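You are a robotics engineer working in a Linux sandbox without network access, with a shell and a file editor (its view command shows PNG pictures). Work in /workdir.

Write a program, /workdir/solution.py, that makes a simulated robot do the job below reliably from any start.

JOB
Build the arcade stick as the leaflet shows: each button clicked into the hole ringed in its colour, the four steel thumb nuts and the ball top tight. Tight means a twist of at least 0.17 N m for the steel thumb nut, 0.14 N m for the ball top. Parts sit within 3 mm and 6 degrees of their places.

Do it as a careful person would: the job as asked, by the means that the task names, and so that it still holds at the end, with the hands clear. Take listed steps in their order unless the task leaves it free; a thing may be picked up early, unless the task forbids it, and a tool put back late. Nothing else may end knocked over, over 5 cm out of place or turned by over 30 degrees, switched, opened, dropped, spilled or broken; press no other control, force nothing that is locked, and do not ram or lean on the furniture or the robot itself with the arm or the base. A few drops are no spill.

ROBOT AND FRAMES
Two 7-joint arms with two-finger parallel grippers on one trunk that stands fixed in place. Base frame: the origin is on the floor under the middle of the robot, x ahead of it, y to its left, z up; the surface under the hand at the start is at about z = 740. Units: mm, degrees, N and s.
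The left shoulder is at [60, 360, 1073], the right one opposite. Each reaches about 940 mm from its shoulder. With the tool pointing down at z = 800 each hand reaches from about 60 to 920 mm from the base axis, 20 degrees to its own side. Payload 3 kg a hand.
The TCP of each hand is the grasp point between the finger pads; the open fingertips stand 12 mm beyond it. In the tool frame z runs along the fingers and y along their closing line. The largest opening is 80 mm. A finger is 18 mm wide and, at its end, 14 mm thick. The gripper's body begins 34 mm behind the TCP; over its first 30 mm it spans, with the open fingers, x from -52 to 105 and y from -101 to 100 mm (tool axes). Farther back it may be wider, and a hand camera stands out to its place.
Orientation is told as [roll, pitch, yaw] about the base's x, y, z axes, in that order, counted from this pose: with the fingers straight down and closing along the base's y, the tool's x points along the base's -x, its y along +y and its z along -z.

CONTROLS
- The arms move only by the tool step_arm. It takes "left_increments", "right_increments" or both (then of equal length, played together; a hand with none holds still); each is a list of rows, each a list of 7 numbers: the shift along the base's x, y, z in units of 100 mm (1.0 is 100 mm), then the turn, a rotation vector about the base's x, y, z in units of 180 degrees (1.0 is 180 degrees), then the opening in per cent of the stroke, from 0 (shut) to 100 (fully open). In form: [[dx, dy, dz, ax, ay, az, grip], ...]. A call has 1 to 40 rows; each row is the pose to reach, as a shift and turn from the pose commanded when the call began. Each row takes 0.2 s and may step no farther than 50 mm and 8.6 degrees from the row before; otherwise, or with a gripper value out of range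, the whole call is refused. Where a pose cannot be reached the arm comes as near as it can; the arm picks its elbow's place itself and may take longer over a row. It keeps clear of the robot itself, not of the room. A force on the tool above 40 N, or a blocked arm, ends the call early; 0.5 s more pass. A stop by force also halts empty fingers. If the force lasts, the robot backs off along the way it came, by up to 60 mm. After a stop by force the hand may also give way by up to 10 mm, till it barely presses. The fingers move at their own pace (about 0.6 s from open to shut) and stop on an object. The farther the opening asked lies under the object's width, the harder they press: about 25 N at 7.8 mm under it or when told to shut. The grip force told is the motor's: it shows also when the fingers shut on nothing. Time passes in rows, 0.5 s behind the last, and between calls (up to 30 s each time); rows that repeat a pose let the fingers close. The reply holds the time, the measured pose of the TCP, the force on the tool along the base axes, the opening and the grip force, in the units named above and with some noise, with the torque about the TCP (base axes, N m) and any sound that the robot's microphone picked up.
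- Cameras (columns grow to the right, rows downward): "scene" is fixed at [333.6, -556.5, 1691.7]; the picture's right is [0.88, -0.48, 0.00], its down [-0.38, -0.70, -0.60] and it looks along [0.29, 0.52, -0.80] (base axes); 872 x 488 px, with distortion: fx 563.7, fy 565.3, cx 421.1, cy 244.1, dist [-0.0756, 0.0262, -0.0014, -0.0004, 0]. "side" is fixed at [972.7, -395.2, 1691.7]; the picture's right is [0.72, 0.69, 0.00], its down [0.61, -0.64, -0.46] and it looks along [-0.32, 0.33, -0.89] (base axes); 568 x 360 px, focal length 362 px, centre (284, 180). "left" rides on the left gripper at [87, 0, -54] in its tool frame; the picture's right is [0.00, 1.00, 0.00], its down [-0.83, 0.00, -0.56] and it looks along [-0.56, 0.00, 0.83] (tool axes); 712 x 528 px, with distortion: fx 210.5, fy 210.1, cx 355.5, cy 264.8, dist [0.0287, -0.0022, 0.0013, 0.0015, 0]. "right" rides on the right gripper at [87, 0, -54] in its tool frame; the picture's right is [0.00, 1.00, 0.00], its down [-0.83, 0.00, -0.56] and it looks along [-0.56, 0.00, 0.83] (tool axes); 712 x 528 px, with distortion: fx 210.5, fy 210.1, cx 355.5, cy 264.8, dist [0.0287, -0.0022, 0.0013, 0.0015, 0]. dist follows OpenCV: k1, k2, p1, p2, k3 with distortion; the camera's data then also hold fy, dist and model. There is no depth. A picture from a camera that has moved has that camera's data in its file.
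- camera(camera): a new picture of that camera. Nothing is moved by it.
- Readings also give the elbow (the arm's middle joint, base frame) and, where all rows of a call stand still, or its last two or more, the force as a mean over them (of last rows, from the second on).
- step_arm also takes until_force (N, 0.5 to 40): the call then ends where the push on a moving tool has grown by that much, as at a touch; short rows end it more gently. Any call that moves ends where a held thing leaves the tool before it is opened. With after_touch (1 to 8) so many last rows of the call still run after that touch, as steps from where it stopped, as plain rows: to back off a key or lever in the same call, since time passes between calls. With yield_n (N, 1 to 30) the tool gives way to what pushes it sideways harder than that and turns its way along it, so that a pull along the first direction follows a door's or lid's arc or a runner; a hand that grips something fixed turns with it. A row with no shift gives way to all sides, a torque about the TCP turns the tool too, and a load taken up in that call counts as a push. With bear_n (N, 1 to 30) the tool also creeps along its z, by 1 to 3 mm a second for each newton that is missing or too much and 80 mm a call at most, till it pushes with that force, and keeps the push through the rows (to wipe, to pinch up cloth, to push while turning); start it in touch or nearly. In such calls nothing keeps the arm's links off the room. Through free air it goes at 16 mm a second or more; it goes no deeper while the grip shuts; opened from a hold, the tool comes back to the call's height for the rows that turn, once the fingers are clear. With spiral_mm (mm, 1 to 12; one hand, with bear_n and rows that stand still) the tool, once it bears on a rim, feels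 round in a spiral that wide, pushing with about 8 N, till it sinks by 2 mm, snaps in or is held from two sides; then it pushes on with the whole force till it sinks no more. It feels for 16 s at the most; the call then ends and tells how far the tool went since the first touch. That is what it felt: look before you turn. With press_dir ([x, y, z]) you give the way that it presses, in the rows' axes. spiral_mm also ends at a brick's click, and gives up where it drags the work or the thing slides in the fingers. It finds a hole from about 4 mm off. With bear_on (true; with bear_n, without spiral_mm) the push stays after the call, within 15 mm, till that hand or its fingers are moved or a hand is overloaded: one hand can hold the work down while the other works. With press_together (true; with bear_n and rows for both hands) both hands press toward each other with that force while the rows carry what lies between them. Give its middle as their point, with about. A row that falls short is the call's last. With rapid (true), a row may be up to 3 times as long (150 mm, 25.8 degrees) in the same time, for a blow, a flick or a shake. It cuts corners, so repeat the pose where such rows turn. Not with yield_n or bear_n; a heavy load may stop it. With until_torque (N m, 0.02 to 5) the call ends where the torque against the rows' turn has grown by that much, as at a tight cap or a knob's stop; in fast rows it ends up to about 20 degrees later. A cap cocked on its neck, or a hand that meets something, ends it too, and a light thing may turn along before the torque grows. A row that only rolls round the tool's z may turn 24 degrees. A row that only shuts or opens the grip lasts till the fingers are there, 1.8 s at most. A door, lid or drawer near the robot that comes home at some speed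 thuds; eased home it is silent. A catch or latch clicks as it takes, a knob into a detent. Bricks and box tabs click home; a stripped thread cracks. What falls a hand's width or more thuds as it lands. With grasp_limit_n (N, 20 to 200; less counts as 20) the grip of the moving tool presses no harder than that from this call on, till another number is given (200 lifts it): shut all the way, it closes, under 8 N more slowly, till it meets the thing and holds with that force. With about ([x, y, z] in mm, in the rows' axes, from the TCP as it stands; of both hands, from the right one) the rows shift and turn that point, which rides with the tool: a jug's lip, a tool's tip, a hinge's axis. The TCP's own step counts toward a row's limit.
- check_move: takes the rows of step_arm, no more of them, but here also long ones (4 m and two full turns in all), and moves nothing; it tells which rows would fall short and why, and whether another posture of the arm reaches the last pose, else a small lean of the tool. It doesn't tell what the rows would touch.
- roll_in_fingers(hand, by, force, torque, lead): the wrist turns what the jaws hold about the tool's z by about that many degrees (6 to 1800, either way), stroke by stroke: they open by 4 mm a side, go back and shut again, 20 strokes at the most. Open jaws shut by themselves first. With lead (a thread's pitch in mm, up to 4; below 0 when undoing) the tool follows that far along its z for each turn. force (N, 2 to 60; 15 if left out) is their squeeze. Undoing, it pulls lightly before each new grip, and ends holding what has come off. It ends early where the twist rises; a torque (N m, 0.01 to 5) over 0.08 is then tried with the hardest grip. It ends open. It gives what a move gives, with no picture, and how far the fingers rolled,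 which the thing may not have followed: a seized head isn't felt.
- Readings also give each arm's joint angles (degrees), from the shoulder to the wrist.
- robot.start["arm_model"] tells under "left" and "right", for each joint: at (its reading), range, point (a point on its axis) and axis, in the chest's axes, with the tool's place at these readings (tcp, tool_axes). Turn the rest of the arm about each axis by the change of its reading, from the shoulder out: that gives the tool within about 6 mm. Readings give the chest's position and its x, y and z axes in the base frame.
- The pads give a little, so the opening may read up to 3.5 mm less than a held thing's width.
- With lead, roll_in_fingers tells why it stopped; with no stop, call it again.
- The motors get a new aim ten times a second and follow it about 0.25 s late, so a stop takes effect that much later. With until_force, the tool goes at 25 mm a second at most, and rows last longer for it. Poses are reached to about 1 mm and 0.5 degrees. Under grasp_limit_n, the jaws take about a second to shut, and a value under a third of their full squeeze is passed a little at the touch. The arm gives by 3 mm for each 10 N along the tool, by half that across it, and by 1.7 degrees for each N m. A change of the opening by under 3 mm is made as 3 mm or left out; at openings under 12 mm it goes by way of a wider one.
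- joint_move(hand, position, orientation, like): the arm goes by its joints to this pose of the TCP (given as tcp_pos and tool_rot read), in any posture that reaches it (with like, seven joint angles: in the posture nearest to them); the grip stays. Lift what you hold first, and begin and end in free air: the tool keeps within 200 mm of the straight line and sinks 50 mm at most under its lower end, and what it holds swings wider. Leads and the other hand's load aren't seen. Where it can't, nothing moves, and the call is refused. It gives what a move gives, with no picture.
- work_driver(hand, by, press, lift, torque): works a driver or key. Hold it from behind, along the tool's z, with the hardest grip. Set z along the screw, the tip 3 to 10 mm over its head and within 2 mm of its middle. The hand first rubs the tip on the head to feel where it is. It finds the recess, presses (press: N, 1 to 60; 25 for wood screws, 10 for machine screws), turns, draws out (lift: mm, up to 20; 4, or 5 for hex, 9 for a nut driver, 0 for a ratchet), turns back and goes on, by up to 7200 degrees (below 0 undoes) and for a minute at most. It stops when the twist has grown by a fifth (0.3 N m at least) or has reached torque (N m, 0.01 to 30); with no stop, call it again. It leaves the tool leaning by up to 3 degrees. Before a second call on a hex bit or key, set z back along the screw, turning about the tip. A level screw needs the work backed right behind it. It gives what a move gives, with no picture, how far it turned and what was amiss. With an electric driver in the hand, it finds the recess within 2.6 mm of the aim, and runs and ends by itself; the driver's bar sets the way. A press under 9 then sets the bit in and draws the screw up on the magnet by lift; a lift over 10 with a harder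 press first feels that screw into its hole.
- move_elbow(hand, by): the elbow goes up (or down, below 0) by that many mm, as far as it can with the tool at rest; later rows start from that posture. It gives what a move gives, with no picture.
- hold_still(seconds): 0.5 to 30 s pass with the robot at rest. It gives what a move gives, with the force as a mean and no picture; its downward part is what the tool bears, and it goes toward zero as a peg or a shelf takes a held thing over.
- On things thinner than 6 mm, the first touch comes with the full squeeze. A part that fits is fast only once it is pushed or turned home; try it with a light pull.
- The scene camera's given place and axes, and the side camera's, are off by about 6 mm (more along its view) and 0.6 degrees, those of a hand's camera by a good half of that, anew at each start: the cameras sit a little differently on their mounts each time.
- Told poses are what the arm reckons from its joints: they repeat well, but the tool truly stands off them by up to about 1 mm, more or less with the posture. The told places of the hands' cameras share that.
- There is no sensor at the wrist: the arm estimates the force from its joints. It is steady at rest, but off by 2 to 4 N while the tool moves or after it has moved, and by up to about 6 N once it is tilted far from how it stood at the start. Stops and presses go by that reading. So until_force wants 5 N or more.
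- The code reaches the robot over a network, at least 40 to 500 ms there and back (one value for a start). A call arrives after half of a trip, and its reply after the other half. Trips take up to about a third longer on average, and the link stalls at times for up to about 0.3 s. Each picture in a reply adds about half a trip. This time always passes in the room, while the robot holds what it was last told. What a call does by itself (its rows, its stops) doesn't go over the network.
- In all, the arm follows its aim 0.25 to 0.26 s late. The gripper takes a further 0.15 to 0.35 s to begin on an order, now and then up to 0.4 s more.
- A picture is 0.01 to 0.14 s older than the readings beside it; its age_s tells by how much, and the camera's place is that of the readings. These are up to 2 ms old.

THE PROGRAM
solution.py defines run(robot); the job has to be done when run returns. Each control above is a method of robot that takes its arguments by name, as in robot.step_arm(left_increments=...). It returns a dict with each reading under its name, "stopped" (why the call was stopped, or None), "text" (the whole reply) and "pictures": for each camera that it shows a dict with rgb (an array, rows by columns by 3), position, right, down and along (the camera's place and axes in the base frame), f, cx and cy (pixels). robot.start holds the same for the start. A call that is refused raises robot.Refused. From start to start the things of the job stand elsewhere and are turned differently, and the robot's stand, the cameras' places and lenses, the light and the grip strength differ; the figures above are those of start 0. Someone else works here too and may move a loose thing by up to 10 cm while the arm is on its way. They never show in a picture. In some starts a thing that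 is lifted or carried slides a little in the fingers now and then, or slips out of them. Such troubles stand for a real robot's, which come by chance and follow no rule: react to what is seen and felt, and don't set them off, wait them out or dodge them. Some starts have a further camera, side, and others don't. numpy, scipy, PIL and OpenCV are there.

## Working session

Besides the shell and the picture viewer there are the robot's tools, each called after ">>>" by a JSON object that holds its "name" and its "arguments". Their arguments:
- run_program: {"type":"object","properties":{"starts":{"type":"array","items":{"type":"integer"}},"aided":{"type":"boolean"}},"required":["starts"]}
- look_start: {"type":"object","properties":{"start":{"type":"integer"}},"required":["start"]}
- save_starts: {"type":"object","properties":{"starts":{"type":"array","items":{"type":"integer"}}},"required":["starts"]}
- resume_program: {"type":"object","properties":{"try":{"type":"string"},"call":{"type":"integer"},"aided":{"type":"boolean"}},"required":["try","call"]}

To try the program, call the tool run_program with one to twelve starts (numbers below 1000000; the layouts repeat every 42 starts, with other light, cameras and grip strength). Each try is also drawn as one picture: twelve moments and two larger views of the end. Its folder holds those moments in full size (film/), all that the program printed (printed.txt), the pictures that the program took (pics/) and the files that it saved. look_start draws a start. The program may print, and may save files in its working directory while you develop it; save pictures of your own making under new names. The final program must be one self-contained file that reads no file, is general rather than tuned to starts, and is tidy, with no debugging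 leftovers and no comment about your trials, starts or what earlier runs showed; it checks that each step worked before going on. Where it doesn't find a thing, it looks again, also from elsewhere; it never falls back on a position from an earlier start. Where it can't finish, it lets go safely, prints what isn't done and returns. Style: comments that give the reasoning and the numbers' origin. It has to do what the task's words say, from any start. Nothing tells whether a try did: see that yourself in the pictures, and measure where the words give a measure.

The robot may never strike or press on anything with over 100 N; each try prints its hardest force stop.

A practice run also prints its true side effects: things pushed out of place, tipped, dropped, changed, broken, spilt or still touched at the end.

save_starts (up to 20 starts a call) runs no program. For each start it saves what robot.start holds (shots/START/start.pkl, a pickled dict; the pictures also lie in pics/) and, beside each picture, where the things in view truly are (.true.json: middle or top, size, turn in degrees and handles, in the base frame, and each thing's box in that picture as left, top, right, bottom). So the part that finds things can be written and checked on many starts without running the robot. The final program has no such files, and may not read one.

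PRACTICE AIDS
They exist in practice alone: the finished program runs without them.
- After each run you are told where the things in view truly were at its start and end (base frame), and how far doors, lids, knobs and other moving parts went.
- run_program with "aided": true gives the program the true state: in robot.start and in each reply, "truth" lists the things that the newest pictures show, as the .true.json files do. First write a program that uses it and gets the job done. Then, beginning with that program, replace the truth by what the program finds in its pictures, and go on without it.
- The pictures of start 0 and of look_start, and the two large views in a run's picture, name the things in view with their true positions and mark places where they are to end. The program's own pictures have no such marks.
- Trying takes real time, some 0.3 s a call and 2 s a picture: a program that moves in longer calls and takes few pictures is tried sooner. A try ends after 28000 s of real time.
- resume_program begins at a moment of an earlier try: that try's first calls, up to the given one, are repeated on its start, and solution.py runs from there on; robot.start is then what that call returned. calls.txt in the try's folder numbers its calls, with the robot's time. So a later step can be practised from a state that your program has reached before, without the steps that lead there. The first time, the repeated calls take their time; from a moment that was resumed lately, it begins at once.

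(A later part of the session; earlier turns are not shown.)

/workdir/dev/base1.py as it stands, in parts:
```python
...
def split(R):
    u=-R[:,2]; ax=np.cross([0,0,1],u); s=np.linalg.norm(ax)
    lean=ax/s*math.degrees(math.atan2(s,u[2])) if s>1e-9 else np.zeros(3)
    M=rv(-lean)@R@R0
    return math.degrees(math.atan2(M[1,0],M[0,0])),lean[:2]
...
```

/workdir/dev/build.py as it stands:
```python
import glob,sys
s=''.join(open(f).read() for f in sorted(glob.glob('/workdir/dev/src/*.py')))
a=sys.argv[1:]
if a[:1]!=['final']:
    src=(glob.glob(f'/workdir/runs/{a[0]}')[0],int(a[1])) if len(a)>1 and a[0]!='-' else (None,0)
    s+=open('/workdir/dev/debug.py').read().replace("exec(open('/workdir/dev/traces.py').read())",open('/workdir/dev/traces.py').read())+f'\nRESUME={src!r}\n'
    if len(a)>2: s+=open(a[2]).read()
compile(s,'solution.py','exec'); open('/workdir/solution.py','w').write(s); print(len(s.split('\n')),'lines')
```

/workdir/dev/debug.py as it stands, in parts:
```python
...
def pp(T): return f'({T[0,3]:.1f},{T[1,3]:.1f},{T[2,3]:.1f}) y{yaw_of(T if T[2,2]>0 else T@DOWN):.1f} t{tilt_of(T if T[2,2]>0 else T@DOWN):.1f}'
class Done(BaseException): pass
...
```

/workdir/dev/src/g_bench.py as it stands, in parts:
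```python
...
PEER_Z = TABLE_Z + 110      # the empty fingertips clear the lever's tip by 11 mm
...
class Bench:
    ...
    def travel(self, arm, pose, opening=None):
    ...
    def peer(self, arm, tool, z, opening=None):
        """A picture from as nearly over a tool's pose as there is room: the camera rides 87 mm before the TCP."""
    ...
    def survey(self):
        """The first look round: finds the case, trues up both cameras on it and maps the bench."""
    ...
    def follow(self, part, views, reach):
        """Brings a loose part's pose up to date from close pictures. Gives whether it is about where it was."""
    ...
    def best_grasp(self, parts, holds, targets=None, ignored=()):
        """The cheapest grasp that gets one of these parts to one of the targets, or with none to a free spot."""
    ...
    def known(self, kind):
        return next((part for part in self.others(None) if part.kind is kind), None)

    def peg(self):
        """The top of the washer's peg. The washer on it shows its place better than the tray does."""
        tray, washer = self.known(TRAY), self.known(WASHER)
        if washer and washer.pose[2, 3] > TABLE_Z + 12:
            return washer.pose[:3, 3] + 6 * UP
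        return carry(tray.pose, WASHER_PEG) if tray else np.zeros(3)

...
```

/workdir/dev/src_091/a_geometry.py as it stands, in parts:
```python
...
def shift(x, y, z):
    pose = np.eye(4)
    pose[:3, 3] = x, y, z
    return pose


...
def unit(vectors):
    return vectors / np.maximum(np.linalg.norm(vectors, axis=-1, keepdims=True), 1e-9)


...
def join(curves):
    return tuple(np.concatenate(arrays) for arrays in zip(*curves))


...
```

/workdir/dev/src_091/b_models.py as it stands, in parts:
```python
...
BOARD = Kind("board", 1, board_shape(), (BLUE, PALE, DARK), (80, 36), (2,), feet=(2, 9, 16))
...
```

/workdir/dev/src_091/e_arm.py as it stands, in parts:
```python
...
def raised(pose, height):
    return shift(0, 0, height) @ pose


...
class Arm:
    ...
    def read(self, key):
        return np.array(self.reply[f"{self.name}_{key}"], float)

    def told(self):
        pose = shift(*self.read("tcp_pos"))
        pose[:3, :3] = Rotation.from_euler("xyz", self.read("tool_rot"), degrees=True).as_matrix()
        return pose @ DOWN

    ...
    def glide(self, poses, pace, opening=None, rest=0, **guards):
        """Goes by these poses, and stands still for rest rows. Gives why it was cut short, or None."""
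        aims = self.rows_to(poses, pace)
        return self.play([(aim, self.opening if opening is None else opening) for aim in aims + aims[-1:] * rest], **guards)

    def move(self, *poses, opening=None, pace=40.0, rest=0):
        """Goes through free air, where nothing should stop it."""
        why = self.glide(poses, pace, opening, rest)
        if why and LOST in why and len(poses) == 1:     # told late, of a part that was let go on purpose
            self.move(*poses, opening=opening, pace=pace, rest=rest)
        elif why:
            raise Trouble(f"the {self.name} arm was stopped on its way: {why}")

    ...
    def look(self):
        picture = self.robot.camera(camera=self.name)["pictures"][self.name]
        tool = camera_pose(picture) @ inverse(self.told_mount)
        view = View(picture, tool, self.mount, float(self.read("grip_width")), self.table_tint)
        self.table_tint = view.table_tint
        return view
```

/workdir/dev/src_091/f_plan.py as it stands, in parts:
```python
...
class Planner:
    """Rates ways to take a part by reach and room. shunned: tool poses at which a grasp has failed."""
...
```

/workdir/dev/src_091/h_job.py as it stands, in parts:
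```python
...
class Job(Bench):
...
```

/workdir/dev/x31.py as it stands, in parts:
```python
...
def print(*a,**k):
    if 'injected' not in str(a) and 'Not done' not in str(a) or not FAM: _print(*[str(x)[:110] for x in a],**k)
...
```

>>> {"name": "run_program", "arguments": {"starts": [7,49,91,13,55,97]}}

```text
start 7: the program ran to its end; ended at 304 s after 142 calls; force stops 0; side effects: none; picture: runs/092_start7/film.png
truly, at the start (base frame, mm): lever unit middle [751.0, 30.0, 780.0], turned -176.0 degrees; encoder board middle [744.0, -265.0, 762.0], turned -88.0 degrees; shaft sleeve middle [776.0, -420.0, 757.0], turned 64.0 degrees; dust washer middle [734.0, -230.0, 758.0], turned -90.0 degrees; control panel middle [625.0, 170.0, 768.0], turned 0.0 degrees; steel thumb nut middle [539.0, -391.0, 746.0], turned 18.0 degrees; steel thumb nut middle [551.0, -264.0, 746.0], turned 164.0 degrees; steel thumb nut middle [800.0, -375.0, 746.0], turned 65.0 degrees; steel thumb nut middle [878.0, -429.0, 746.0], turned 43.0 degrees; red arcade button middle [586.0, -317.0, 755.0], turned -41.0 degrees; yellow arcade button middle [567.0, -505.0, 755.0], turned -57.0 degrees; blue arcade button middle [434.0, -373.0, 755.0], turned 139.0 degrees; white arcade button middle [362.0, -443.0, 755.0], turned 13.0 degrees; blue arcade button middle [382.0, -143.0, 755.0], turned 16.0 degrees; white arcade button middle [803.0, -493.0, 755.0], turned 84.0 degrees; red arcade button middle [452.0, -203.0, 755.0], turned -11.0 degrees
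truly, at the end (base frame, mm): lever unit middle [751.0, 30.0, 780.0], turned -176.0 degrees; encoder board middle [745.0, -265.0, 762.0], turned -89.0 degrees; shaft sleeve middle [776.0, -420.0, 757.0], turned 64.0 degrees; dust washer middle [736.0, -230.0, 758.0], turned -90.0 degrees; control panel middle [625.0, 170.0, 768.0], turned 0.0 degrees; steel thumb nut middle [539.0, -391.0, 746.0], turned 18.0 degrees; steel thumb nut middle [551.0, -264.0, 746.0], turned 164.0 degrees; steel thumb nut middle [800.0, -375.0, 746.0], turned 65.0 degrees; steel thumb nut middle [878.0, -429.0, 746.0], turned 43.0 degrees; red arcade button middle [586.0, -317.0, 755.0], turned -41.0 degrees; yellow arcade button middle [567.0, -505.0, 755.0], turned -57.0 degrees; blue arcade button middle [434.0, -373.0, 755.0], turned 139.0 degrees; white arcade button middle [362.0, -443.0, 755.0], turned 13.0 degrees; blue arcade button middle [382.0, -143.0, 755.0], turned 16.0 degrees; white arcade button middle [803.0, -493.0, 755.0], turned 84.0 degrees; red arcade button middle [452.0, -203.0, 755.0], turned -11.0 degrees
nudge board tray (733.5,-164.7,739.2) y89.4 t0.0 -> (734.5,-164.7,740.2) y89.2 t0.1 0.71 False board (744.3,-265.7,757.2) y-88.3 t1.3
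nudge board tray (734.5,-164.7,740.2) y89.2 t0.1 -> (734.6,-165.0,740.5) y89.4 t0.1 0.73 False board (744.4,-265.7,756.9) y-88.4 t1.5
nudge board tray (734.6,-165.0,740.5) y89.4 t0.1 -> (736.1,-164.7,740.3) y88.7 t0.1 0.72 False board (744.6,-265.7,757.3) y-89.0 t1.3
Stopped: the board is jammed on the washer's peg, and does not come loose without force.
Not done, still to be set in: 1 x panel, 1 x board, 1 x lever, 2 x red button, 2 x yellow button, 2 x blue button, 2 x white button, 2 x black button, 1 x ball top, 4 x thumb nut, 1 x sleeve, 1 x washer.
calls 143 real 230 cpu 72

start 49: the program ran to its end; ended at 341 s after 143 calls; force stops 0; side effects: none; picture: runs/092_start49/film.png
truly, at the start (base frame, mm): lever unit middle [751.0, 30.0, 780.0], turned -176.0 degrees; encoder board middle [744.0, -265.0, 762.0], turned -88.0 degrees; shaft sleeve middle [776.0, -420.0, 757.0], turned 64.0 degrees; dust washer middle [734.0, -230.0, 758.0], turned -90.0 degrees; control panel middle [625.0, 170.0, 768.0], turned 0.0 degrees; steel thumb nut middle [539.0, -391.0, 746.0], turned 18.0 degrees; steel thumb nut middle [551.0, -264.0, 746.0], turned 164.0 degrees; steel thumb nut middle [800.0, -375.0, 746.0], turned 65.0 degrees; steel thumb nut middle [878.0, -429.0, 746.0], turned 43.0 degrees; red arcade button middle [586.0, -317.0, 755.0], turned -41.0 degrees; yellow arcade button middle [567.0, -505.0, 755.0], turned -57.0 degrees; blue arcade button middle [434.0, -373.0, 755.0], turned 139.0 degrees; white arcade button middle [362.0, -443.0, 755.0], turned 13.0 degrees; blue arcade button middle [382.0, -143.0, 755.0], turned 16.0 degrees; white arcade button middle [803.0, -493.0, 755.0], turned 84.0 degrees; red arcade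 button middle [452.0, -203.0, 755.0], turned -11.0 degrees
truly, at the end (base frame, mm): lever unit middle [751.0, 30.0, 780.0], turned -176.0 degrees; encoder board middle [745.0, -265.0, 762.0], turned -89.0 degrees; shaft sleeve middle [776.0, -420.0, 757.0], turned 64.0 degrees; dust washer middle [736.0, -229.0, 758.0], turned -90.0 degrees; control panel middle [625.0, 170.0, 768.0], turned 0.0 degrees; steel thumb nut middle [539.0, -391.0, 746.0], turned 18.0 degrees; steel thumb nut middle [551.0, -264.0, 746.0], turned 164.0 degrees; steel thumb nut middle [800.0, -375.0, 746.0], turned 65.0 degrees; steel thumb nut middle [878.0, -429.0, 746.0], turned 43.0 degrees; red arcade button middle [586.0, -317.0, 755.0], turned -41.0 degrees; yellow arcade button middle [567.0, -505.0, 755.0], turned -57.0 degrees; blue arcade button middle [434.0, -373.0, 755.0], turned 139.0 degrees; white arcade button middle [362.0, -443.0, 755.0], turned 13.0 degrees; blue arcade button middle [382.0, -143.0, 755.0], turned 16.0 degrees; white arcade button middle [803.0, -493.0, 755.0], turned 84.0 degrees; red arcade button middle [452.0, -203.0, 755.0], turned -11.0 degrees
nudge board tray (734.6,-163.5,739.9) y89.4 t0.1 -> (734.9,-162.9,739.4) y89.4 t0.0 0.7 False board (745.0,-264.3,755.8) y-88.2 t1.3
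nudge board tray (734.9,-162.9,739.4) y89.4 t0.0 -> (736.2,-162.9,739.4) y89.0 t0.0 0.7 False board (745.8,-264.5,756.0) y-88.6 t1.4
nudge board tray (736.2,-162.9,739.4) y89.0 t0.0 -> (737.0,-162.2,739.4) y88.8 t0.0 0.7 False board (746.0,-264.2,755.8) y-88.8 t1.4
Stopped: the board is jammed on the washer's peg, and does not come loose without force.
Not done, still to be set in: 1 x panel, 1 x board, 1 x lever, 2 x red button, 2 x yellow button, 2 x blue button, 2 x white button, 2 x black button, 1 x ball top, 4 x thumb nut, 1 x sleeve, 1 x washer.
calls 144 real 263 cpu 75

start 91: the program ran to its end; ended at 320 s after 143 calls; force stops 0; side effects: none; picture: runs/092_start91/film.png
truly, at the start (base frame, mm): lever unit middle [751.0, 30.0, 780.0], turned -176.0 degrees; encoder board middle [744.0, -265.0, 762.0], turned -88.0 degrees; shaft sleeve middle [776.0, -420.0, 757.0], turned 64.0 degrees; dust washer middle [734.0, -230.0, 758.0], turned -90.0 degrees; control panel middle [625.0, 170.0, 768.0], turned 0.0 degrees; steel thumb nut middle [539.0, -391.0, 746.0], turned 18.0 degrees; steel thumb nut middle [551.0, -264.0, 746.0], turned 164.0 degrees; steel thumb nut middle [800.0, -375.0, 746.0], turned 65.0 degrees; steel thumb nut middle [878.0, -429.0, 746.0], turned 43.0 degrees; red arcade button middle [586.0, -317.0, 755.0], turned -41.0 degrees; yellow arcade button middle [567.0, -505.0, 755.0], turned -57.0 degrees; blue arcade button middle [434.0, -373.0, 755.0], turned 139.0 degrees; white arcade button middle [362.0, -443.0, 755.0], turned 13.0 degrees; blue arcade button middle [382.0, -143.0, 755.0], turned 16.0 degrees; white arcade button middle [803.0, -493.0, 755.0], turned 84.0 degrees; red arcade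 button middle [452.0, -203.0, 755.0], turned -11.0 degrees
truly, at the end (base frame, mm): lever unit middle [751.0, 30.0, 780.0], turned -176.0 degrees; encoder board middle [744.0, -266.0, 762.0], turned -89.0 degrees; shaft sleeve middle [776.0, -420.0, 757.0], turned 64.0 degrees; dust washer middle [735.0, -230.0, 758.0], turned -91.0 degrees; control panel middle [625.0, 170.0, 768.0], turned 0.0 degrees; steel thumb nut middle [539.0, -391.0, 746.0], turned 18.0 degrees; steel thumb nut middle [551.0, -264.0, 746.0], turned 164.0 degrees; steel thumb nut middle [800.0, -375.0, 746.0], turned 65.0 degrees; steel thumb nut middle [878.0, -429.0, 746.0], turned 43.0 degrees; red arcade button middle [586.0, -317.0, 755.0], turned -41.0 degrees; yellow arcade button middle [567.0, -505.0, 755.0], turned -57.0 degrees; blue arcade button middle [434.0, -373.0, 755.0], turned 139.0 degrees; white arcade button middle [362.0, -443.0, 755.0], turned 13.0 degrees; blue arcade button middle [382.0, -143.0, 755.0], turned 16.0 degrees; white arcade button middle [803.0, -493.0, 755.0], turned 84.0 degrees; red arcade button middle [452.0, -203.0, 755.0], turned -11.0 degrees
nudge board tray (733.4,-165.3,738.3) y89.6 t0.0 -> (733.5,-166.3,739.3) y89.4 t0.1 0.7 False board (743.6,-267.3,756.5) y-88.3 t1.5
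nudge board tray (733.5,-166.3,739.3) y89.4 t0.1 -> (733.7,-166.2,739.5) y89.3 t0.1 0.69 False board (743.8,-267.0,756.3) y-88.6 t1.8
nudge board tray (733.7,-166.2,739.5) y89.3 t0.1 -> (735.1,-166.1,739.6) y88.5 t0.1 0.7 False board (743.6,-267.1,756.5) y-89.2 t1.2
Stopped: the board is jammed on the washer's peg, and does not come loose without force.
Not done, still to be set in: 1 x panel, 1 x board, 1 x lever, 2 x red button, 2 x yellow button, 2 x blue button, 2 x white button, 2 x black button, 1 x ball top, 4 x thumb nut, 1 x sleeve, 1 x washer.
calls 144 real 252 cpu 73

start 13: the program ran to its end; ended at 317 s after 145 calls; force stops 1, the hardest at 40 N; side effects: none; picture: runs/092_start13/film.png
truly, at the start (base frame, mm): lever unit middle [762.0, 237.0, 780.0], turned -71.0 degrees; encoder board middle [739.0, -128.0, 764.0], turned -70.0 degrees; shaft sleeve middle [706.0, 104.0, 757.0], turned -16.0 degrees; dust washer middle [741.0, -87.0, 758.0], turned -88.0 degrees; control panel middle [541.0, 315.0, 768.0], turned -9.0 degrees; steel thumb nut middle [754.0, -264.0, 746.0], turned -120.0 degrees; steel thumb nut middle [551.0, -256.0, 746.0], turned -104.0 degrees; steel thumb nut middle [552.0, -204.0, 746.0], turned 139.0 degrees; steel thumb nut middle [610.0, -200.0, 746.0], turned -90.0 degrees; red arcade button middle [467.0, 119.0, 755.0], turned -37.0 degrees; yellow arcade button middle [579.0, -150.0, 755.0], turned -32.0 degrees; blue arcade button middle [439.0, -16.0, 755.0], turned 47.0 degrees; white arcade button middle [699.0, -205.0, 755.0], turned 87.0 degrees; blue arcade button middle [368.0, -237.0, 755.0], turned -124.0 degrees; white arcade button middle [461.0, -242.0, 755.0], turned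 -66.0 degrees; red arcade button middle [451.0, -94.0, 755.0], turned -43.0 degrees
truly, at the end (base frame, mm): lever unit middle [762.0, 237.0, 780.0], turned -71.0 degrees; encoder board middle [590.0, 5.0, 760.0], turned -90.0 degrees; shaft sleeve middle [705.0, 118.0, 757.0], turned -11.0 degrees; dust washer middle [743.0, -87.0, 757.0], turned -82.0 degrees; control panel middle [541.0, 315.0, 768.0], turned -9.0 degrees; steel thumb nut middle [754.0, -264.0, 746.0], turned -120.0 degrees; steel thumb nut middle [551.0, -256.0, 746.0], turned -104.0 degrees; steel thumb nut middle [552.0, -204.0, 746.0], turned 139.0 degrees; steel thumb nut middle [610.0, -200.0, 746.0], turned -90.0 degrees; red arcade button middle [467.0, 119.0, 755.0], turned -37.0 degrees; yellow arcade button middle [579.0, -150.0, 755.0], turned -32.0 degrees; blue arcade button middle [439.0, -16.0, 755.0], turned 47.0 degrees; white arcade button middle [699.0, -205.0, 755.0], turned 87.0 degrees; blue arcade button middle [368.0, -237.0, 755.0], turned -124.0 degrees; white arcade button middle [461.0, -242.0, 755.0], turned -66.0 degrees; red arcade button middle [451.0, -94.0, 755.0], turned -43.0 degrees
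nudge board tray (735.3,-19.6,740.5) y93.9 t0.0 -> (738.8,16.7,740.6) y96.4 t0.1 0.68 False board (751.3,-98.8,748.6) y-67.2 t11.9
nudge tray tray (738.8,16.7,740.6) y96.4 t0.1 -> (735.5,-19.7,740.1) y96.4 t0.0 0.72 False board (750.2,-135.7,748.4) y-64.5 t11.9
Stopped: end of test.
Not done, still to be set in: 1 x panel, 1 x lever, 2 x red button, 2 x yellow button, 2 x blue button, 2 x white button, 2 x black button, 1 x ball top, 4 x thumb nut, 1 x sleeve, 1 x washer.
calls 146 real 263 cpu 79

start 55: the program ran to its end; ended at 347 s after 147 calls; force stops 0; side effects: none; picture: runs/092_start55/film.png
truly, at the start (base frame, mm): lever unit middle [762.0, 237.0, 780.0], turned -71.0 degrees; encoder board middle [739.0, -128.0, 764.0], turned -70.0 degrees; shaft sleeve middle [706.0, 104.0, 757.0], turned -16.0 degrees; dust washer middle [741.0, -87.0, 758.0], turned -88.0 degrees; control panel middle [541.0, 315.0, 768.0], turned -9.0 degrees; steel thumb nut middle [754.0, -264.0, 746.0], turned -120.0 degrees; steel thumb nut middle [551.0, -256.0, 746.0], turned -104.0 degrees; steel thumb nut middle [552.0, -204.0, 746.0], turned 139.0 degrees; steel thumb nut middle [610.0, -200.0, 746.0], turned -90.0 degrees; red arcade button middle [467.0, 119.0, 755.0], turned -37.0 degrees; yellow arcade button middle [579.0, -150.0, 755.0], turned -32.0 degrees; blue arcade button middle [439.0, -16.0, 755.0], turned 47.0 degrees; white arcade button middle [699.0, -205.0, 755.0], turned 87.0 degrees; blue arcade button middle [368.0, -237.0, 755.0], turned -124.0 degrees; white arcade button middle [461.0, -242.0, 755.0], turned -66.0 degrees; red arcade button middle [451.0, -94.0, 755.0], turned -43.0 degrees
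truly, at the end (base frame, mm): lever unit middle [762.0, 237.0, 780.0], turned -71.0 degrees; encoder board middle [590.0, 5.0, 760.0], turned -90.0 degrees; shaft sleeve middle [701.0, 137.0, 746.0], turned 10.0 degrees; dust washer middle [796.0, -122.0, 741.0], turned -56.0 degrees; control panel middle [541.0, 315.0, 768.0], turned -9.0 degrees; steel thumb nut middle [754.0, -264.0, 746.0], turned -120.0 degrees; steel thumb nut middle [551.0, -256.0, 746.0], turned -104.0 degrees; steel thumb nut middle [552.0, -204.0, 746.0], turned 139.0 degrees; steel thumb nut middle [610.0, -200.0, 746.0], turned -90.0 degrees; red arcade button middle [467.0, 119.0, 755.0], turned -37.0 degrees; yellow arcade button middle [579.0, -150.0, 755.0], turned -32.0 degrees; blue arcade button middle [439.0, -16.0, 755.0], turned 47.0 degrees; white arcade button middle [699.0, -205.0, 755.0], turned 87.0 degrees; blue arcade button middle [368.0, -237.0, 755.0], turned -124.0 degrees; white arcade button middle [461.0, -242.0, 755.0], turned -66.0 degrees; red arcade button middle [451.0, -94.0, 755.0], turned -43.0 degrees
nudge board tray (735.4,-20.7,739.7) y93.9 t0.0 -> (735.3,22.8,739.9) y100.3 t0.0 0.78 False board (752.7,-94.1,744.3) y-64.3 t5.7
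nudge tray tray (735.3,22.8,739.9) y100.3 t0.0 -> (735.0,-19.2,739.9) y100.3 t0.0 0.73 False board (752.4,-136.5,744.5) y-65.0 t5.6
Stopped: end of test.
Not done, still to be set in: 1 x panel, 1 x lever, 2 x red button, 2 x yellow button, 2 x blue button, 2 x white button, 2 x black button, 1 x ball top, 4 x thumb nut, 1 x sleeve, 1 x washer.
calls 148 real 261 cpu 76

start 97: the program ran to its end; ended at 486 s after 204 calls; force stops 2, the hardest at 40 N; side effects: none; picture: runs/092_start97/film.png
truly, at the start (base frame, mm): lever unit middle [762.0, 237.0, 780.0], turned -71.0 degrees; encoder board middle [739.0, -128.0, 764.0], turned -70.0 degrees; shaft sleeve middle [706.0, 104.0, 757.0], turned -16.0 degrees; dust washer middle [741.0, -87.0, 758.0], turned -88.0 degrees; control panel middle [541.0, 315.0, 768.0], turned -9.0 degrees; steel thumb nut middle [754.0, -264.0, 746.0], turned -120.0 degrees; steel thumb nut middle [551.0, -256.0, 746.0], turned -104.0 degrees; steel thumb nut middle [552.0, -204.0, 746.0], turned 139.0 degrees; steel thumb nut middle [610.0, -200.0, 746.0], turned -90.0 degrees; red arcade button middle [467.0, 119.0, 755.0], turned -37.0 degrees; yellow arcade button middle [579.0, -150.0, 755.0], turned -32.0 degrees; blue arcade button middle [439.0, -16.0, 755.0], turned 47.0 degrees; white arcade button middle [699.0, -205.0, 755.0], turned 87.0 degrees; blue arcade button middle [368.0, -237.0, 755.0], turned -124.0 degrees; white arcade button middle [461.0, -242.0, 755.0], turned -66.0 degrees; red arcade button middle [451.0, -94.0, 755.0], turned -43.0 degrees
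truly, at the end (base frame, mm): lever unit middle [762.0, 237.0, 780.0], turned -71.0 degrees; encoder board middle [590.0, 5.0, 760.0], turned -90.0 degrees; shaft sleeve middle [705.0, 117.0, 757.0], turned -37.0 degrees; dust washer middle [745.0, -84.0, 757.0], turned -89.0 degrees; control panel middle [541.0, 315.0, 768.0], turned -9.0 degrees; steel thumb nut middle [754.0, -264.0, 746.0], turned -120.0 degrees; steel thumb nut middle [551.0, -256.0, 746.0], turned -104.0 degrees; steel thumb nut middle [552.0, -204.0, 746.0], turned 139.0 degrees; steel thumb nut middle [610.0, -200.0, 746.0], turned -90.0 degrees; red arcade button middle [467.0, 119.0, 755.0], turned -37.0 degrees; yellow arcade button middle [579.0, -150.0, 755.0], turned -32.0 degrees; blue arcade button middle [439.0, -16.0, 755.0], turned 47.0 degrees; white arcade button middle [699.0, -205.0, 755.0], turned 87.0 degrees; blue arcade button middle [368.0, -237.0, 755.0], turned -124.0 degrees; white arcade button middle [461.0, -242.0, 755.0], turned -66.0 degrees; red arcade button middle [451.0, -94.0, 755.0], turned -43.0 degrees
nudge board tray (734.8,-20.3,739.5) y94.0 t0.1 -> (734.7,16.0,739.4) y97.6 t0.0 0.74 False board (747.6,-96.0,759.1) y-65.6 t5.2
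nudge tray tray (734.7,16.0,739.4) y97.6 t0.0 -> (735.0,-19.6,739.3) y97.6 t0.0 0.78 False board (757.6,-148.3,743.3) y-64.7 t4.4
Stopped: end of test.
Not done, still to be set in: 1 x panel, 1 x lever, 2 x red button, 2 x yellow button, 2 x blue button, 2 x white button, 2 x black button, 1 x ball top, 4 x thumb nut, 1 x sleeve, 1 x washer.
calls 205 real 306 cpu 81
```

```bash
cd /workdir/dev; cat > x63.py <<'E'

def TR(r):
    t=r.get('truth') or []; t=t['things'] if isinstance(t,dict) else t
    return ' '.join(f"{x['name'][:3]}{[round(c) for c in x['centre']]}t{x['tilt']}y{x['yaw']:.0f}" for x in t if 'centre' in x and any(w in x['name'] for w in ('board','washer')))
def rep(arm,tag):
    print(tag,round(arm.told()[2,3],1),arm.read('contact_force'),arm.read('grip_width'),TR(arm.reply) if arm.reply.get('pictures') else '', (arm.reply.get('stopped') or '')[24:60])
V=int(os.getcwd().split('start')[-1])//42
def exp(s):
    s.survey()
    b=s.known(BOARD); arm=s.arms[0]; out=unit((b.middle-s.peg())*[1,1,0])
    g=s.best_grasp([b],Planner.presses,[b.pose])
    s.follow(b,[s.peer(arm,g.tool,PEER_Z,0)],8)
    off,lim={0:(12,14),1:(22,14),2:(0,22),3:(12,22),4:(-8,22),5:(6,14)}[V]
    tool=shift(*off*out)@g.tool; print(V,pp(b.pose),s.peg(),pp(tool))
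    s.travel(arm,raised(tool,12),0); arm.look(); arm.move(raised(tool,1),pace=2,rest=1); rep(arm,'over')
    first=arm.pose
    for d in range(3,28,2):
        why=arm.glide([raised(first,-d)],1,rest=2); rep(arm,f'down{d}')
        if why or arm.read('contact_force')[2]>lim: break
    arm.move(raised(arm.pose,30),pace=4,rest=3); s.peer(arm,g.tool,PEER_Z,60); rep(arm,'up')
    raise Done('exp')
Job.build=exp
E
python3 build.py - 0 x63.py
```

```text
2394 lines
```

>>> {"name": "run_program", "arguments": {"starts": [7,49,91,133,175,217], "aided": true}}

```text
start 7: the program ran to its end; ended at 131 s after 71 calls; force stops 0; side effects: none; picture: runs/093_start7/film.png
truly, at the start (base frame, mm): lever unit middle [751.0, 30.0, 780.0], turned -176.0 degrees; encoder board middle [744.0, -265.0, 762.0], turned -88.0 degrees; shaft sleeve middle [776.0, -420.0, 757.0], turned 64.0 degrees; dust washer middle [734.0, -230.0, 758.0], turned -90.0 degrees; control panel middle [625.0, 170.0, 768.0], turned 0.0 degrees; steel thumb nut middle [539.0, -391.0, 746.0], turned 18.0 degrees; steel thumb nut middle [551.0, -264.0, 746.0], turned 164.0 degrees; steel thumb nut middle [800.0, -375.0, 746.0], turned 65.0 degrees; steel thumb nut middle [878.0, -429.0, 746.0], turned 43.0 degrees; red arcade button middle [586.0, -317.0, 755.0], turned -41.0 degrees; yellow arcade button middle [567.0, -505.0, 755.0], turned -57.0 degrees; blue arcade button middle [434.0, -373.0, 755.0], turned 139.0 degrees; white arcade button middle [362.0, -443.0, 755.0], turned 13.0 degrees; blue arcade button middle [382.0, -143.0, 755.0], turned 16.0 degrees; white arcade button middle [803.0, -493.0, 755.0], turned 84.0 degrees; red arcade button middle [452.0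, -203.0, 755.0], turned -11.0 degrees
truly, at the end (base frame, mm): lever unit middle [751.0, 30.0, 780.0], turned -176.0 degrees; encoder board middle [745.0, -256.0, 762.0], turned -89.0 degrees; shaft sleeve middle [776.0, -420.0, 757.0], turned 64.0 degrees; dust washer middle [736.0, -221.0, 758.0], turned -90.0 degrees; control panel middle [625.0, 170.0, 768.0], turned 0.0 degrees; steel thumb nut middle [539.0, -391.0, 746.0], turned 18.0 degrees; steel thumb nut middle [551.0, -264.0, 746.0], turned 164.0 degrees; steel thumb nut middle [800.0, -375.0, 746.0], turned 65.0 degrees; steel thumb nut middle [878.0, -429.0, 746.0], turned 43.0 degrees; red arcade button middle [586.0, -317.0, 755.0], turned -41.0 degrees; yellow arcade button middle [567.0, -505.0, 755.0], turned -57.0 degrees; blue arcade button middle [434.0, -373.0, 755.0], turned 139.0 degrees; white arcade button middle [362.0, -443.0, 755.0], turned 13.0 degrees; blue arcade button middle [382.0, -143.0, 755.0], turned 16.0 degrees; white arcade button middle [803.0, -493.0, 755.0], turned 84.0 degrees; red arcade button middle [452.0, -203.0, 755.0], turned -11.0 degrees
0 (744.0,-265.8,756.8) y-88.2 t0.7 [ 733.12 -230.92  764.13] (745.2,-279.5,781.0) y30.2 t0.0
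over 782.2 [-0.2  1.9  0.4] 0.0  
down3 780.5 [-1.5 -0.1  4.6] 0.0  
down5 780.1 [-2.4 -1.5  6.6] 0.0  
down7 779.1 [-1.4 -2.   8. ] 0.0  
down9 775.2 [0.4 0.6 5.3] 0.0  
down11 773.5 [-1.7  0.2  6.3] 0.0  
down13 773.4 [-2.5 -0.3  8.9] 0.0  
down15 773.3 [-2.6 -0.8 12.4] 0.0  
down17 773.1 [-4.2 -1.3 15.9] 0.0  
up 849.6 [-0.3  0.1  1.3] 59.5  
calls 72 real 114 cpu 28

start 49: the program ran to its end; ended at 146 s after 70 calls; force stops 0; side effects: none; picture: runs/093_start49/film.png
truly, at the start (base frame, mm): lever unit middle [751.0, 30.0, 780.0], turned -176.0 degrees; encoder board middle [744.0, -265.0, 762.0], turned -88.0 degrees; shaft sleeve middle [776.0, -420.0, 757.0], turned 64.0 degrees; dust washer middle [734.0, -230.0, 758.0], turned -90.0 degrees; control panel middle [625.0, 170.0, 768.0], turned 0.0 degrees; steel thumb nut middle [539.0, -391.0, 746.0], turned 18.0 degrees; steel thumb nut middle [551.0, -264.0, 746.0], turned 164.0 degrees; steel thumb nut middle [800.0, -375.0, 746.0], turned 65.0 degrees; steel thumb nut middle [878.0, -429.0, 746.0], turned 43.0 degrees; red arcade button middle [586.0, -317.0, 755.0], turned -41.0 degrees; yellow arcade button middle [567.0, -505.0, 755.0], turned -57.0 degrees; blue arcade button middle [434.0, -373.0, 755.0], turned 139.0 degrees; white arcade button middle [362.0, -443.0, 755.0], turned 13.0 degrees; blue arcade button middle [382.0, -143.0, 755.0], turned 16.0 degrees; white arcade button middle [803.0, -493.0, 755.0], turned 84.0 degrees; red arcade button middle [452.0, -203.0, 755.0], turned -11.0 degrees
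truly, at the end (base frame, mm): lever unit middle [751.0, 30.0, 780.0], turned -176.0 degrees; encoder board middle [745.0, -263.0, 762.0], turned -89.0 degrees; shaft sleeve middle [776.0, -420.0, 757.0], turned 64.0 degrees; dust washer middle [735.0, -227.0, 758.0], turned -90.0 degrees; control panel middle [625.0, 170.0, 768.0], turned 0.0 degrees; steel thumb nut middle [539.0, -391.0, 746.0], turned 18.0 degrees; steel thumb nut middle [551.0, -264.0, 746.0], turned 164.0 degrees; steel thumb nut middle [800.0, -375.0, 746.0], turned 65.0 degrees; steel thumb nut middle [878.0, -429.0, 746.0], turned 43.0 degrees; red arcade button middle [586.0, -317.0, 755.0], turned -41.0 degrees; yellow arcade button middle [567.0, -505.0, 755.0], turned -57.0 degrees; blue arcade button middle [434.0, -373.0, 755.0], turned 139.0 degrees; white arcade button middle [362.0, -443.0, 755.0], turned 13.0 degrees; blue arcade button middle [382.0, -143.0, 755.0], turned 16.0 degrees; white arcade button middle [803.0, -493.0, 755.0], turned 84.0 degrees; red arcade button middle [452.0, -203.0, 755.0], turned -11.0 degrees
1 (745.1,-264.8,756.0) y-88.3 t1.3 [ 734.81 -229.34  762.54] (748.7,-288.1,780.4) y30.1 t0.0
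over 781.3 [ 0.1 -0.6  1. ] 0.0  
down3 780.1 [1.2 0.7 2.3] 0.0  
down5 779.8 [ 0.5 -1.2  4.7] 0.0  
down7 776.2 [ 1.1 -2.2  4.9] 0.0  
down9 773.9 [ 0.9 -2.2  4.3] 0.0  
down11 773.0 [ 0.  -3.4  6.8] 0.0  
down13 772.9 [-0.7 -2.7 10.4] 0.0  
down15 772.7 [-2.4 -2.9 14.1] 0.0  
up 849.7 [-0.4 -1.7  0.6] 59.5  
calls 71 real 108 cpu 27

start 91: the program ran to its end; ended at 142 s after 72 calls; force stops 0; side effects: none; picture: runs/093_start91/film.png
truly, at the start (base frame, mm): lever unit middle [751.0, 30.0, 780.0], turned -176.0 degrees; encoder board middle [744.0, -265.0, 762.0], turned -88.0 degrees; shaft sleeve middle [776.0, -420.0, 757.0], turned 64.0 degrees; dust washer middle [734.0, -230.0, 758.0], turned -90.0 degrees; control panel middle [625.0, 170.0, 768.0], turned 0.0 degrees; steel thumb nut middle [539.0, -391.0, 746.0], turned 18.0 degrees; steel thumb nut middle [551.0, -264.0, 746.0], turned 164.0 degrees; steel thumb nut middle [800.0, -375.0, 746.0], turned 65.0 degrees; steel thumb nut middle [878.0, -429.0, 746.0], turned 43.0 degrees; red arcade button middle [586.0, -317.0, 755.0], turned -41.0 degrees; yellow arcade button middle [567.0, -505.0, 755.0], turned -57.0 degrees; blue arcade button middle [434.0, -373.0, 755.0], turned 139.0 degrees; white arcade button middle [362.0, -443.0, 755.0], turned 13.0 degrees; blue arcade button middle [382.0, -143.0, 755.0], turned 16.0 degrees; white arcade button middle [803.0, -493.0, 755.0], turned 84.0 degrees; red arcade button middle [452.0, -203.0, 755.0], turned -11.0 degrees
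truly, at the end (base frame, mm): lever unit middle [751.0, 30.0, 780.0], turned -176.0 degrees; encoder board middle [746.0, -263.0, 762.0], turned -89.0 degrees; shaft sleeve middle [776.0, -420.0, 757.0], turned 64.0 degrees; dust washer middle [736.0, -228.0, 758.0], turned -90.0 degrees; control panel middle [625.0, 170.0, 768.0], turned 0.0 degrees; steel thumb nut middle [539.0, -391.0, 746.0], turned 18.0 degrees; steel thumb nut middle [551.0, -264.0, 746.0], turned 164.0 degrees; steel thumb nut middle [800.0, -375.0, 746.0], turned 65.0 degrees; steel thumb nut middle [878.0, -429.0, 746.0], turned 43.0 degrees; red arcade button middle [586.0, -317.0, 755.0], turned -41.0 degrees; yellow arcade button middle [567.0, -505.0, 755.0], turned -57.0 degrees; blue arcade button middle [434.0, -373.0, 755.0], turned 139.0 degrees; white arcade button middle [362.0, -443.0, 755.0], turned 13.0 degrees; blue arcade button middle [382.0, -143.0, 755.0], turned 16.0 degrees; white arcade button middle [803.0, -493.0, 755.0], turned 84.0 degrees; red arcade button middle [452.0, -203.0, 755.0], turned -11.0 degrees
2 (743.7,-266.9,756.4) y-88.3 t1.4 [ 732.93 -231.47  763.62] (742.2,-268.9,780.7) y29.9 t0.0
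over 781.6 [-1.   1.2  2.1] 0.0  
down3 780.2 [-0.9  1.8  3.8] 0.0  
down5 779.9 [-0.5  0.7  5.4] 0.0  
down7 778.9 [-1.7 -2.2  9. ] 0.0  
down9 778.0 [-0.4 -2.7  9.9] 0.0  
down11 777.9 [-1.  -1.9 13.7] 0.0  
down13 778.0 [-2.1 -2.  17.2] 0.0  
down15 777.9 [-3.6 -2.3 20.9] 0.0  
down17 777.8 [-4.2 -1.6 24.2] 0.0  
up 849.6 [ 0.2 -0.2 -0.5] 60.6  
calls 73 real 114 cpu 27

start 133: the program ran to its end; ended at 135 s after 74 calls; force stops 0; side effects: none; picture: runs/093_start133/film.png
truly, at the start (base frame, mm): lever unit middle [751.0, 30.0, 780.0], turned -176.0 degrees; encoder board middle [744.0, -265.0, 762.0], turned -88.0 degrees; shaft sleeve middle [776.0, -420.0, 757.0], turned 64.0 degrees; dust washer middle [734.0, -230.0, 758.0], turned -90.0 degrees; control panel middle [625.0, 170.0, 768.0], turned 0.0 degrees; steel thumb nut middle [539.0, -391.0, 746.0], turned 18.0 degrees; steel thumb nut middle [551.0, -264.0, 746.0], turned 164.0 degrees; steel thumb nut middle [800.0, -375.0, 746.0], turned 65.0 degrees; steel thumb nut middle [878.0, -429.0, 746.0], turned 43.0 degrees; red arcade button middle [586.0, -317.0, 755.0], turned -41.0 degrees; yellow arcade button middle [567.0, -505.0, 755.0], turned -57.0 degrees; blue arcade button middle [434.0, -373.0, 755.0], turned 139.0 degrees; white arcade button middle [362.0, -443.0, 755.0], turned 13.0 degrees; blue arcade button middle [382.0, -143.0, 755.0], turned 16.0 degrees; white arcade button middle [803.0, -493.0, 755.0], turned 84.0 degrees; red arcade button middle [452.0, -203.0, 755.0], turned -11.0 degrees
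truly, at the end (base frame, mm): lever unit middle [751.0, 30.0, 780.0], turned -176.0 degrees; encoder board middle [746.0, -263.0, 762.0], turned -88.0 degrees; shaft sleeve middle [776.0, -420.0, 757.0], turned 64.0 degrees; dust washer middle [736.0, -228.0, 758.0], turned -90.0 degrees; control panel middle [625.0, 170.0, 768.0], turned 0.0 degrees; steel thumb nut middle [539.0, -391.0, 746.0], turned 18.0 degrees; steel thumb nut middle [551.0, -264.0, 746.0], turned 164.0 degrees; steel thumb nut middle [800.0, -375.0, 746.0], turned 65.0 degrees; steel thumb nut middle [878.0, -429.0, 746.0], turned 43.0 degrees; red arcade button middle [586.0, -317.0, 755.0], turned -41.0 degrees; yellow arcade button middle [567.0, -505.0, 755.0], turned -57.0 degrees; blue arcade button middle [434.0, -373.0, 755.0], turned 139.0 degrees; white arcade button middle [362.0, -443.0, 755.0], turned 13.0 degrees; blue arcade button middle [382.0, -143.0, 755.0], turned 16.0 degrees; white arcade button middle [803.0, -493.0, 755.0], turned 84.0 degrees; red arcade button middle [452.0, -203.0, 755.0], turned -11.0 degrees
3 (744.0,-264.9,756.9) y-88.4 t1.2 [ 732.97 -230.24  764.39] (745.2,-278.6,781.3) y29.9 t0.0
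over 782.2 [-1.8 -1.4  2.3] 0.0  
down3 781.1 [-0.6 -2.7  5.5] 0.0  
down5 780.5 [-1.3 -4.1  7.9] 0.0  
down7 778.8 [-1.2 -5.6  9.6] 0.0  
down9 774.3 [-1.2 -3.7  4.5] 0.0  
down11 774.0 [-1.5 -3.8  7.2] 0.0  
down13 773.6 [-0.7 -2.8  8.6] 0.0  
down15 773.5 [-4.5 -3.1 13.4] 0.0  
down17 773.5 [-2.8 -2.9 16.3] 0.0  
down19 773.4 [-4.6 -3.2 20.2] 0.0  
down21 773.3 [-6.2 -3.6 23.9] 0.0  
up 850.0 [-1.2 -2.5  2.2] 59.5  
calls 75 real 115 cpu 28

start 175: the program ran to its end; ended at 140 s after 72 calls; force stops 0; side effects: none; picture: runs/093_start175/film.png
truly, at the start (base frame, mm): lever unit middle [751.0, 30.0, 780.0], turned -176.0 degrees; encoder board middle [744.0, -265.0, 762.0], turned -88.0 degrees; shaft sleeve middle [776.0, -420.0, 757.0], turned 64.0 degrees; dust washer middle [734.0, -230.0, 758.0], turned -90.0 degrees; control panel middle [625.0, 170.0, 768.0], turned 0.0 degrees; steel thumb nut middle [539.0, -391.0, 746.0], turned 18.0 degrees; steel thumb nut middle [551.0, -264.0, 746.0], turned 164.0 degrees; steel thumb nut middle [800.0, -375.0, 746.0], turned 65.0 degrees; steel thumb nut middle [878.0, -429.0, 746.0], turned 43.0 degrees; red arcade button middle [586.0, -317.0, 755.0], turned -41.0 degrees; yellow arcade button middle [567.0, -505.0, 755.0], turned -57.0 degrees; blue arcade button middle [434.0, -373.0, 755.0], turned 139.0 degrees; white arcade button middle [362.0, -443.0, 755.0], turned 13.0 degrees; blue arcade button middle [382.0, -143.0, 755.0], turned 16.0 degrees; white arcade button middle [803.0, -493.0, 755.0], turned 84.0 degrees; red arcade button middle [452.0, -203.0, 755.0], turned -11.0 degrees
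truly, at the end (base frame, mm): lever unit middle [751.0, 30.0, 780.0], turned -176.0 degrees; encoder board middle [745.0, -266.0, 762.0], turned -89.0 degrees; shaft sleeve middle [776.0, -420.0, 757.0], turned 64.0 degrees; dust washer middle [735.0, -231.0, 758.0], turned -90.0 degrees; control panel middle [625.0, 170.0, 768.0], turned 0.0 degrees; steel thumb nut middle [539.0, -391.0, 746.0], turned 18.0 degrees; steel thumb nut middle [551.0, -264.0, 746.0], turned 164.0 degrees; steel thumb nut middle [800.0, -375.0, 746.0], turned 65.0 degrees; steel thumb nut middle [878.0, -429.0, 746.0], turned 43.0 degrees; red arcade button middle [586.0, -317.0, 755.0], turned -41.0 degrees; yellow arcade button middle [567.0, -505.0, 755.0], turned -57.0 degrees; blue arcade button middle [434.0, -373.0, 755.0], turned 139.0 degrees; white arcade button middle [362.0, -443.0, 755.0], turned 13.0 degrees; blue arcade button middle [382.0, -143.0, 755.0], turned 16.0 degrees; white arcade button middle [803.0, -493.0, 755.0], turned 84.0 degrees; red arcade button middle [452.0, -203.0, 755.0], turned -11.0 degrees
4 (744.6,-265.5,756.2) y-88.2 t1.0 [ 733.62 -230.13  763.57] (741.2,-259.7,780.5) y29.9 t0.0
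over 781.0 [-0.6 -0.6  0.7] 0.0  
down3 778.5 [-0.3 -1.1  0.9] 0.0  
down5 778.7 [-0.8 -1.4  3.6] 0.0  
down7 778.6 [-0.8 -1.4  7. ] 0.0  
down9 778.8 [-2.  -1.7 10.6] 0.0  
down11 778.6 [-3.6 -2.3 14.3] 0.0  
down13 778.5 [-4.9 -2.2 17.8] 0.0  
down15 778.5 [-3.2 -1.5 20.5] 0.0  
down17 778.4 [-4.7 -1.7 24.1] 0.0  
up 849.5 [-0.6  0.3 -0.3] 60.3  
calls 73 real 106 cpu 27

start 217: the program ran to its end; ended at 148 s after 70 calls; force stops 0; side effects: none; picture: runs/093_start217/film.png
truly, at the start (base frame, mm): lever unit middle [751.0, 30.0, 780.0], turned -176.0 degrees; encoder board middle [744.0, -265.0, 762.0], turned -88.0 degrees; shaft sleeve middle [776.0, -420.0, 757.0], turned 64.0 degrees; dust washer middle [734.0, -230.0, 758.0], turned -90.0 degrees; control panel middle [625.0, 170.0, 768.0], turned 0.0 degrees; steel thumb nut middle [539.0, -391.0, 746.0], turned 18.0 degrees; steel thumb nut middle [551.0, -264.0, 746.0], turned 164.0 degrees; steel thumb nut middle [800.0, -375.0, 746.0], turned 65.0 degrees; steel thumb nut middle [878.0, -429.0, 746.0], turned 43.0 degrees; red arcade button middle [586.0, -317.0, 755.0], turned -41.0 degrees; yellow arcade button middle [567.0, -505.0, 755.0], turned -57.0 degrees; blue arcade button middle [434.0, -373.0, 755.0], turned 139.0 degrees; white arcade button middle [362.0, -443.0, 755.0], turned 13.0 degrees; blue arcade button middle [382.0, -143.0, 755.0], turned 16.0 degrees; white arcade button middle [803.0, -493.0, 755.0], turned 84.0 degrees; red arcade button middle [452.0, -203.0, 755.0], turned -11.0 degrees
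truly, at the end (base frame, mm): lever unit middle [751.0, 30.0, 780.0], turned -176.0 degrees; encoder board middle [745.0, -259.0, 762.0], turned -90.0 degrees; shaft sleeve middle [776.0, -420.0, 757.0], turned 64.0 degrees; dust washer middle [736.0, -224.0, 758.0], turned -91.0 degrees; control panel middle [625.0, 170.0, 768.0], turned 0.0 degrees; steel thumb nut middle [539.0, -391.0, 746.0], turned 18.0 degrees; steel thumb nut middle [551.0, -264.0, 746.0], turned 164.0 degrees; steel thumb nut middle [800.0, -375.0, 746.0], turned 65.0 degrees; steel thumb nut middle [878.0, -429.0, 746.0], turned 43.0 degrees; red arcade button middle [586.0, -317.0, 755.0], turned -41.0 degrees; yellow arcade button middle [567.0, -505.0, 755.0], turned -57.0 degrees; blue arcade button middle [434.0, -373.0, 755.0], turned 139.0 degrees; white arcade button middle [362.0, -443.0, 755.0], turned 13.0 degrees; blue arcade button middle [382.0, -143.0, 755.0], turned 16.0 degrees; white arcade button middle [803.0, -493.0, 755.0], turned 84.0 degrees; red arcade button middle [452.0, -203.0, 755.0], turned -11.0 degrees
5 (743.9,-265.8,756.7) y-88.4 t1.2 [ 734.07 -231.48  763.87] (743.7,-273.6,781.0) y30.0 t0.0
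over 782.1 [-0.5  0.5  0. ] 0.0  
down3 780.3 [0.8 1.4 2.7] 0.0  
down5 779.9 [-1.5  0.   6. ] 0.0  
down7 778.6 [-2.1 -2.1  7. ] 0.0  
down9 776.6 [-1.5 -0.6  7.9] 0.0  
down11 776.3 [-2.1 -0.8  9.7] 0.0  
down13 775.4 [-2.4 -3.  12.7] 0.0  
down15 774.3 [-2.8 -3.8 15.5] 0.0  
up 849.4 [-0.2  0.4  1.8] 60.1  
calls 71 real 109 cpu 26
```

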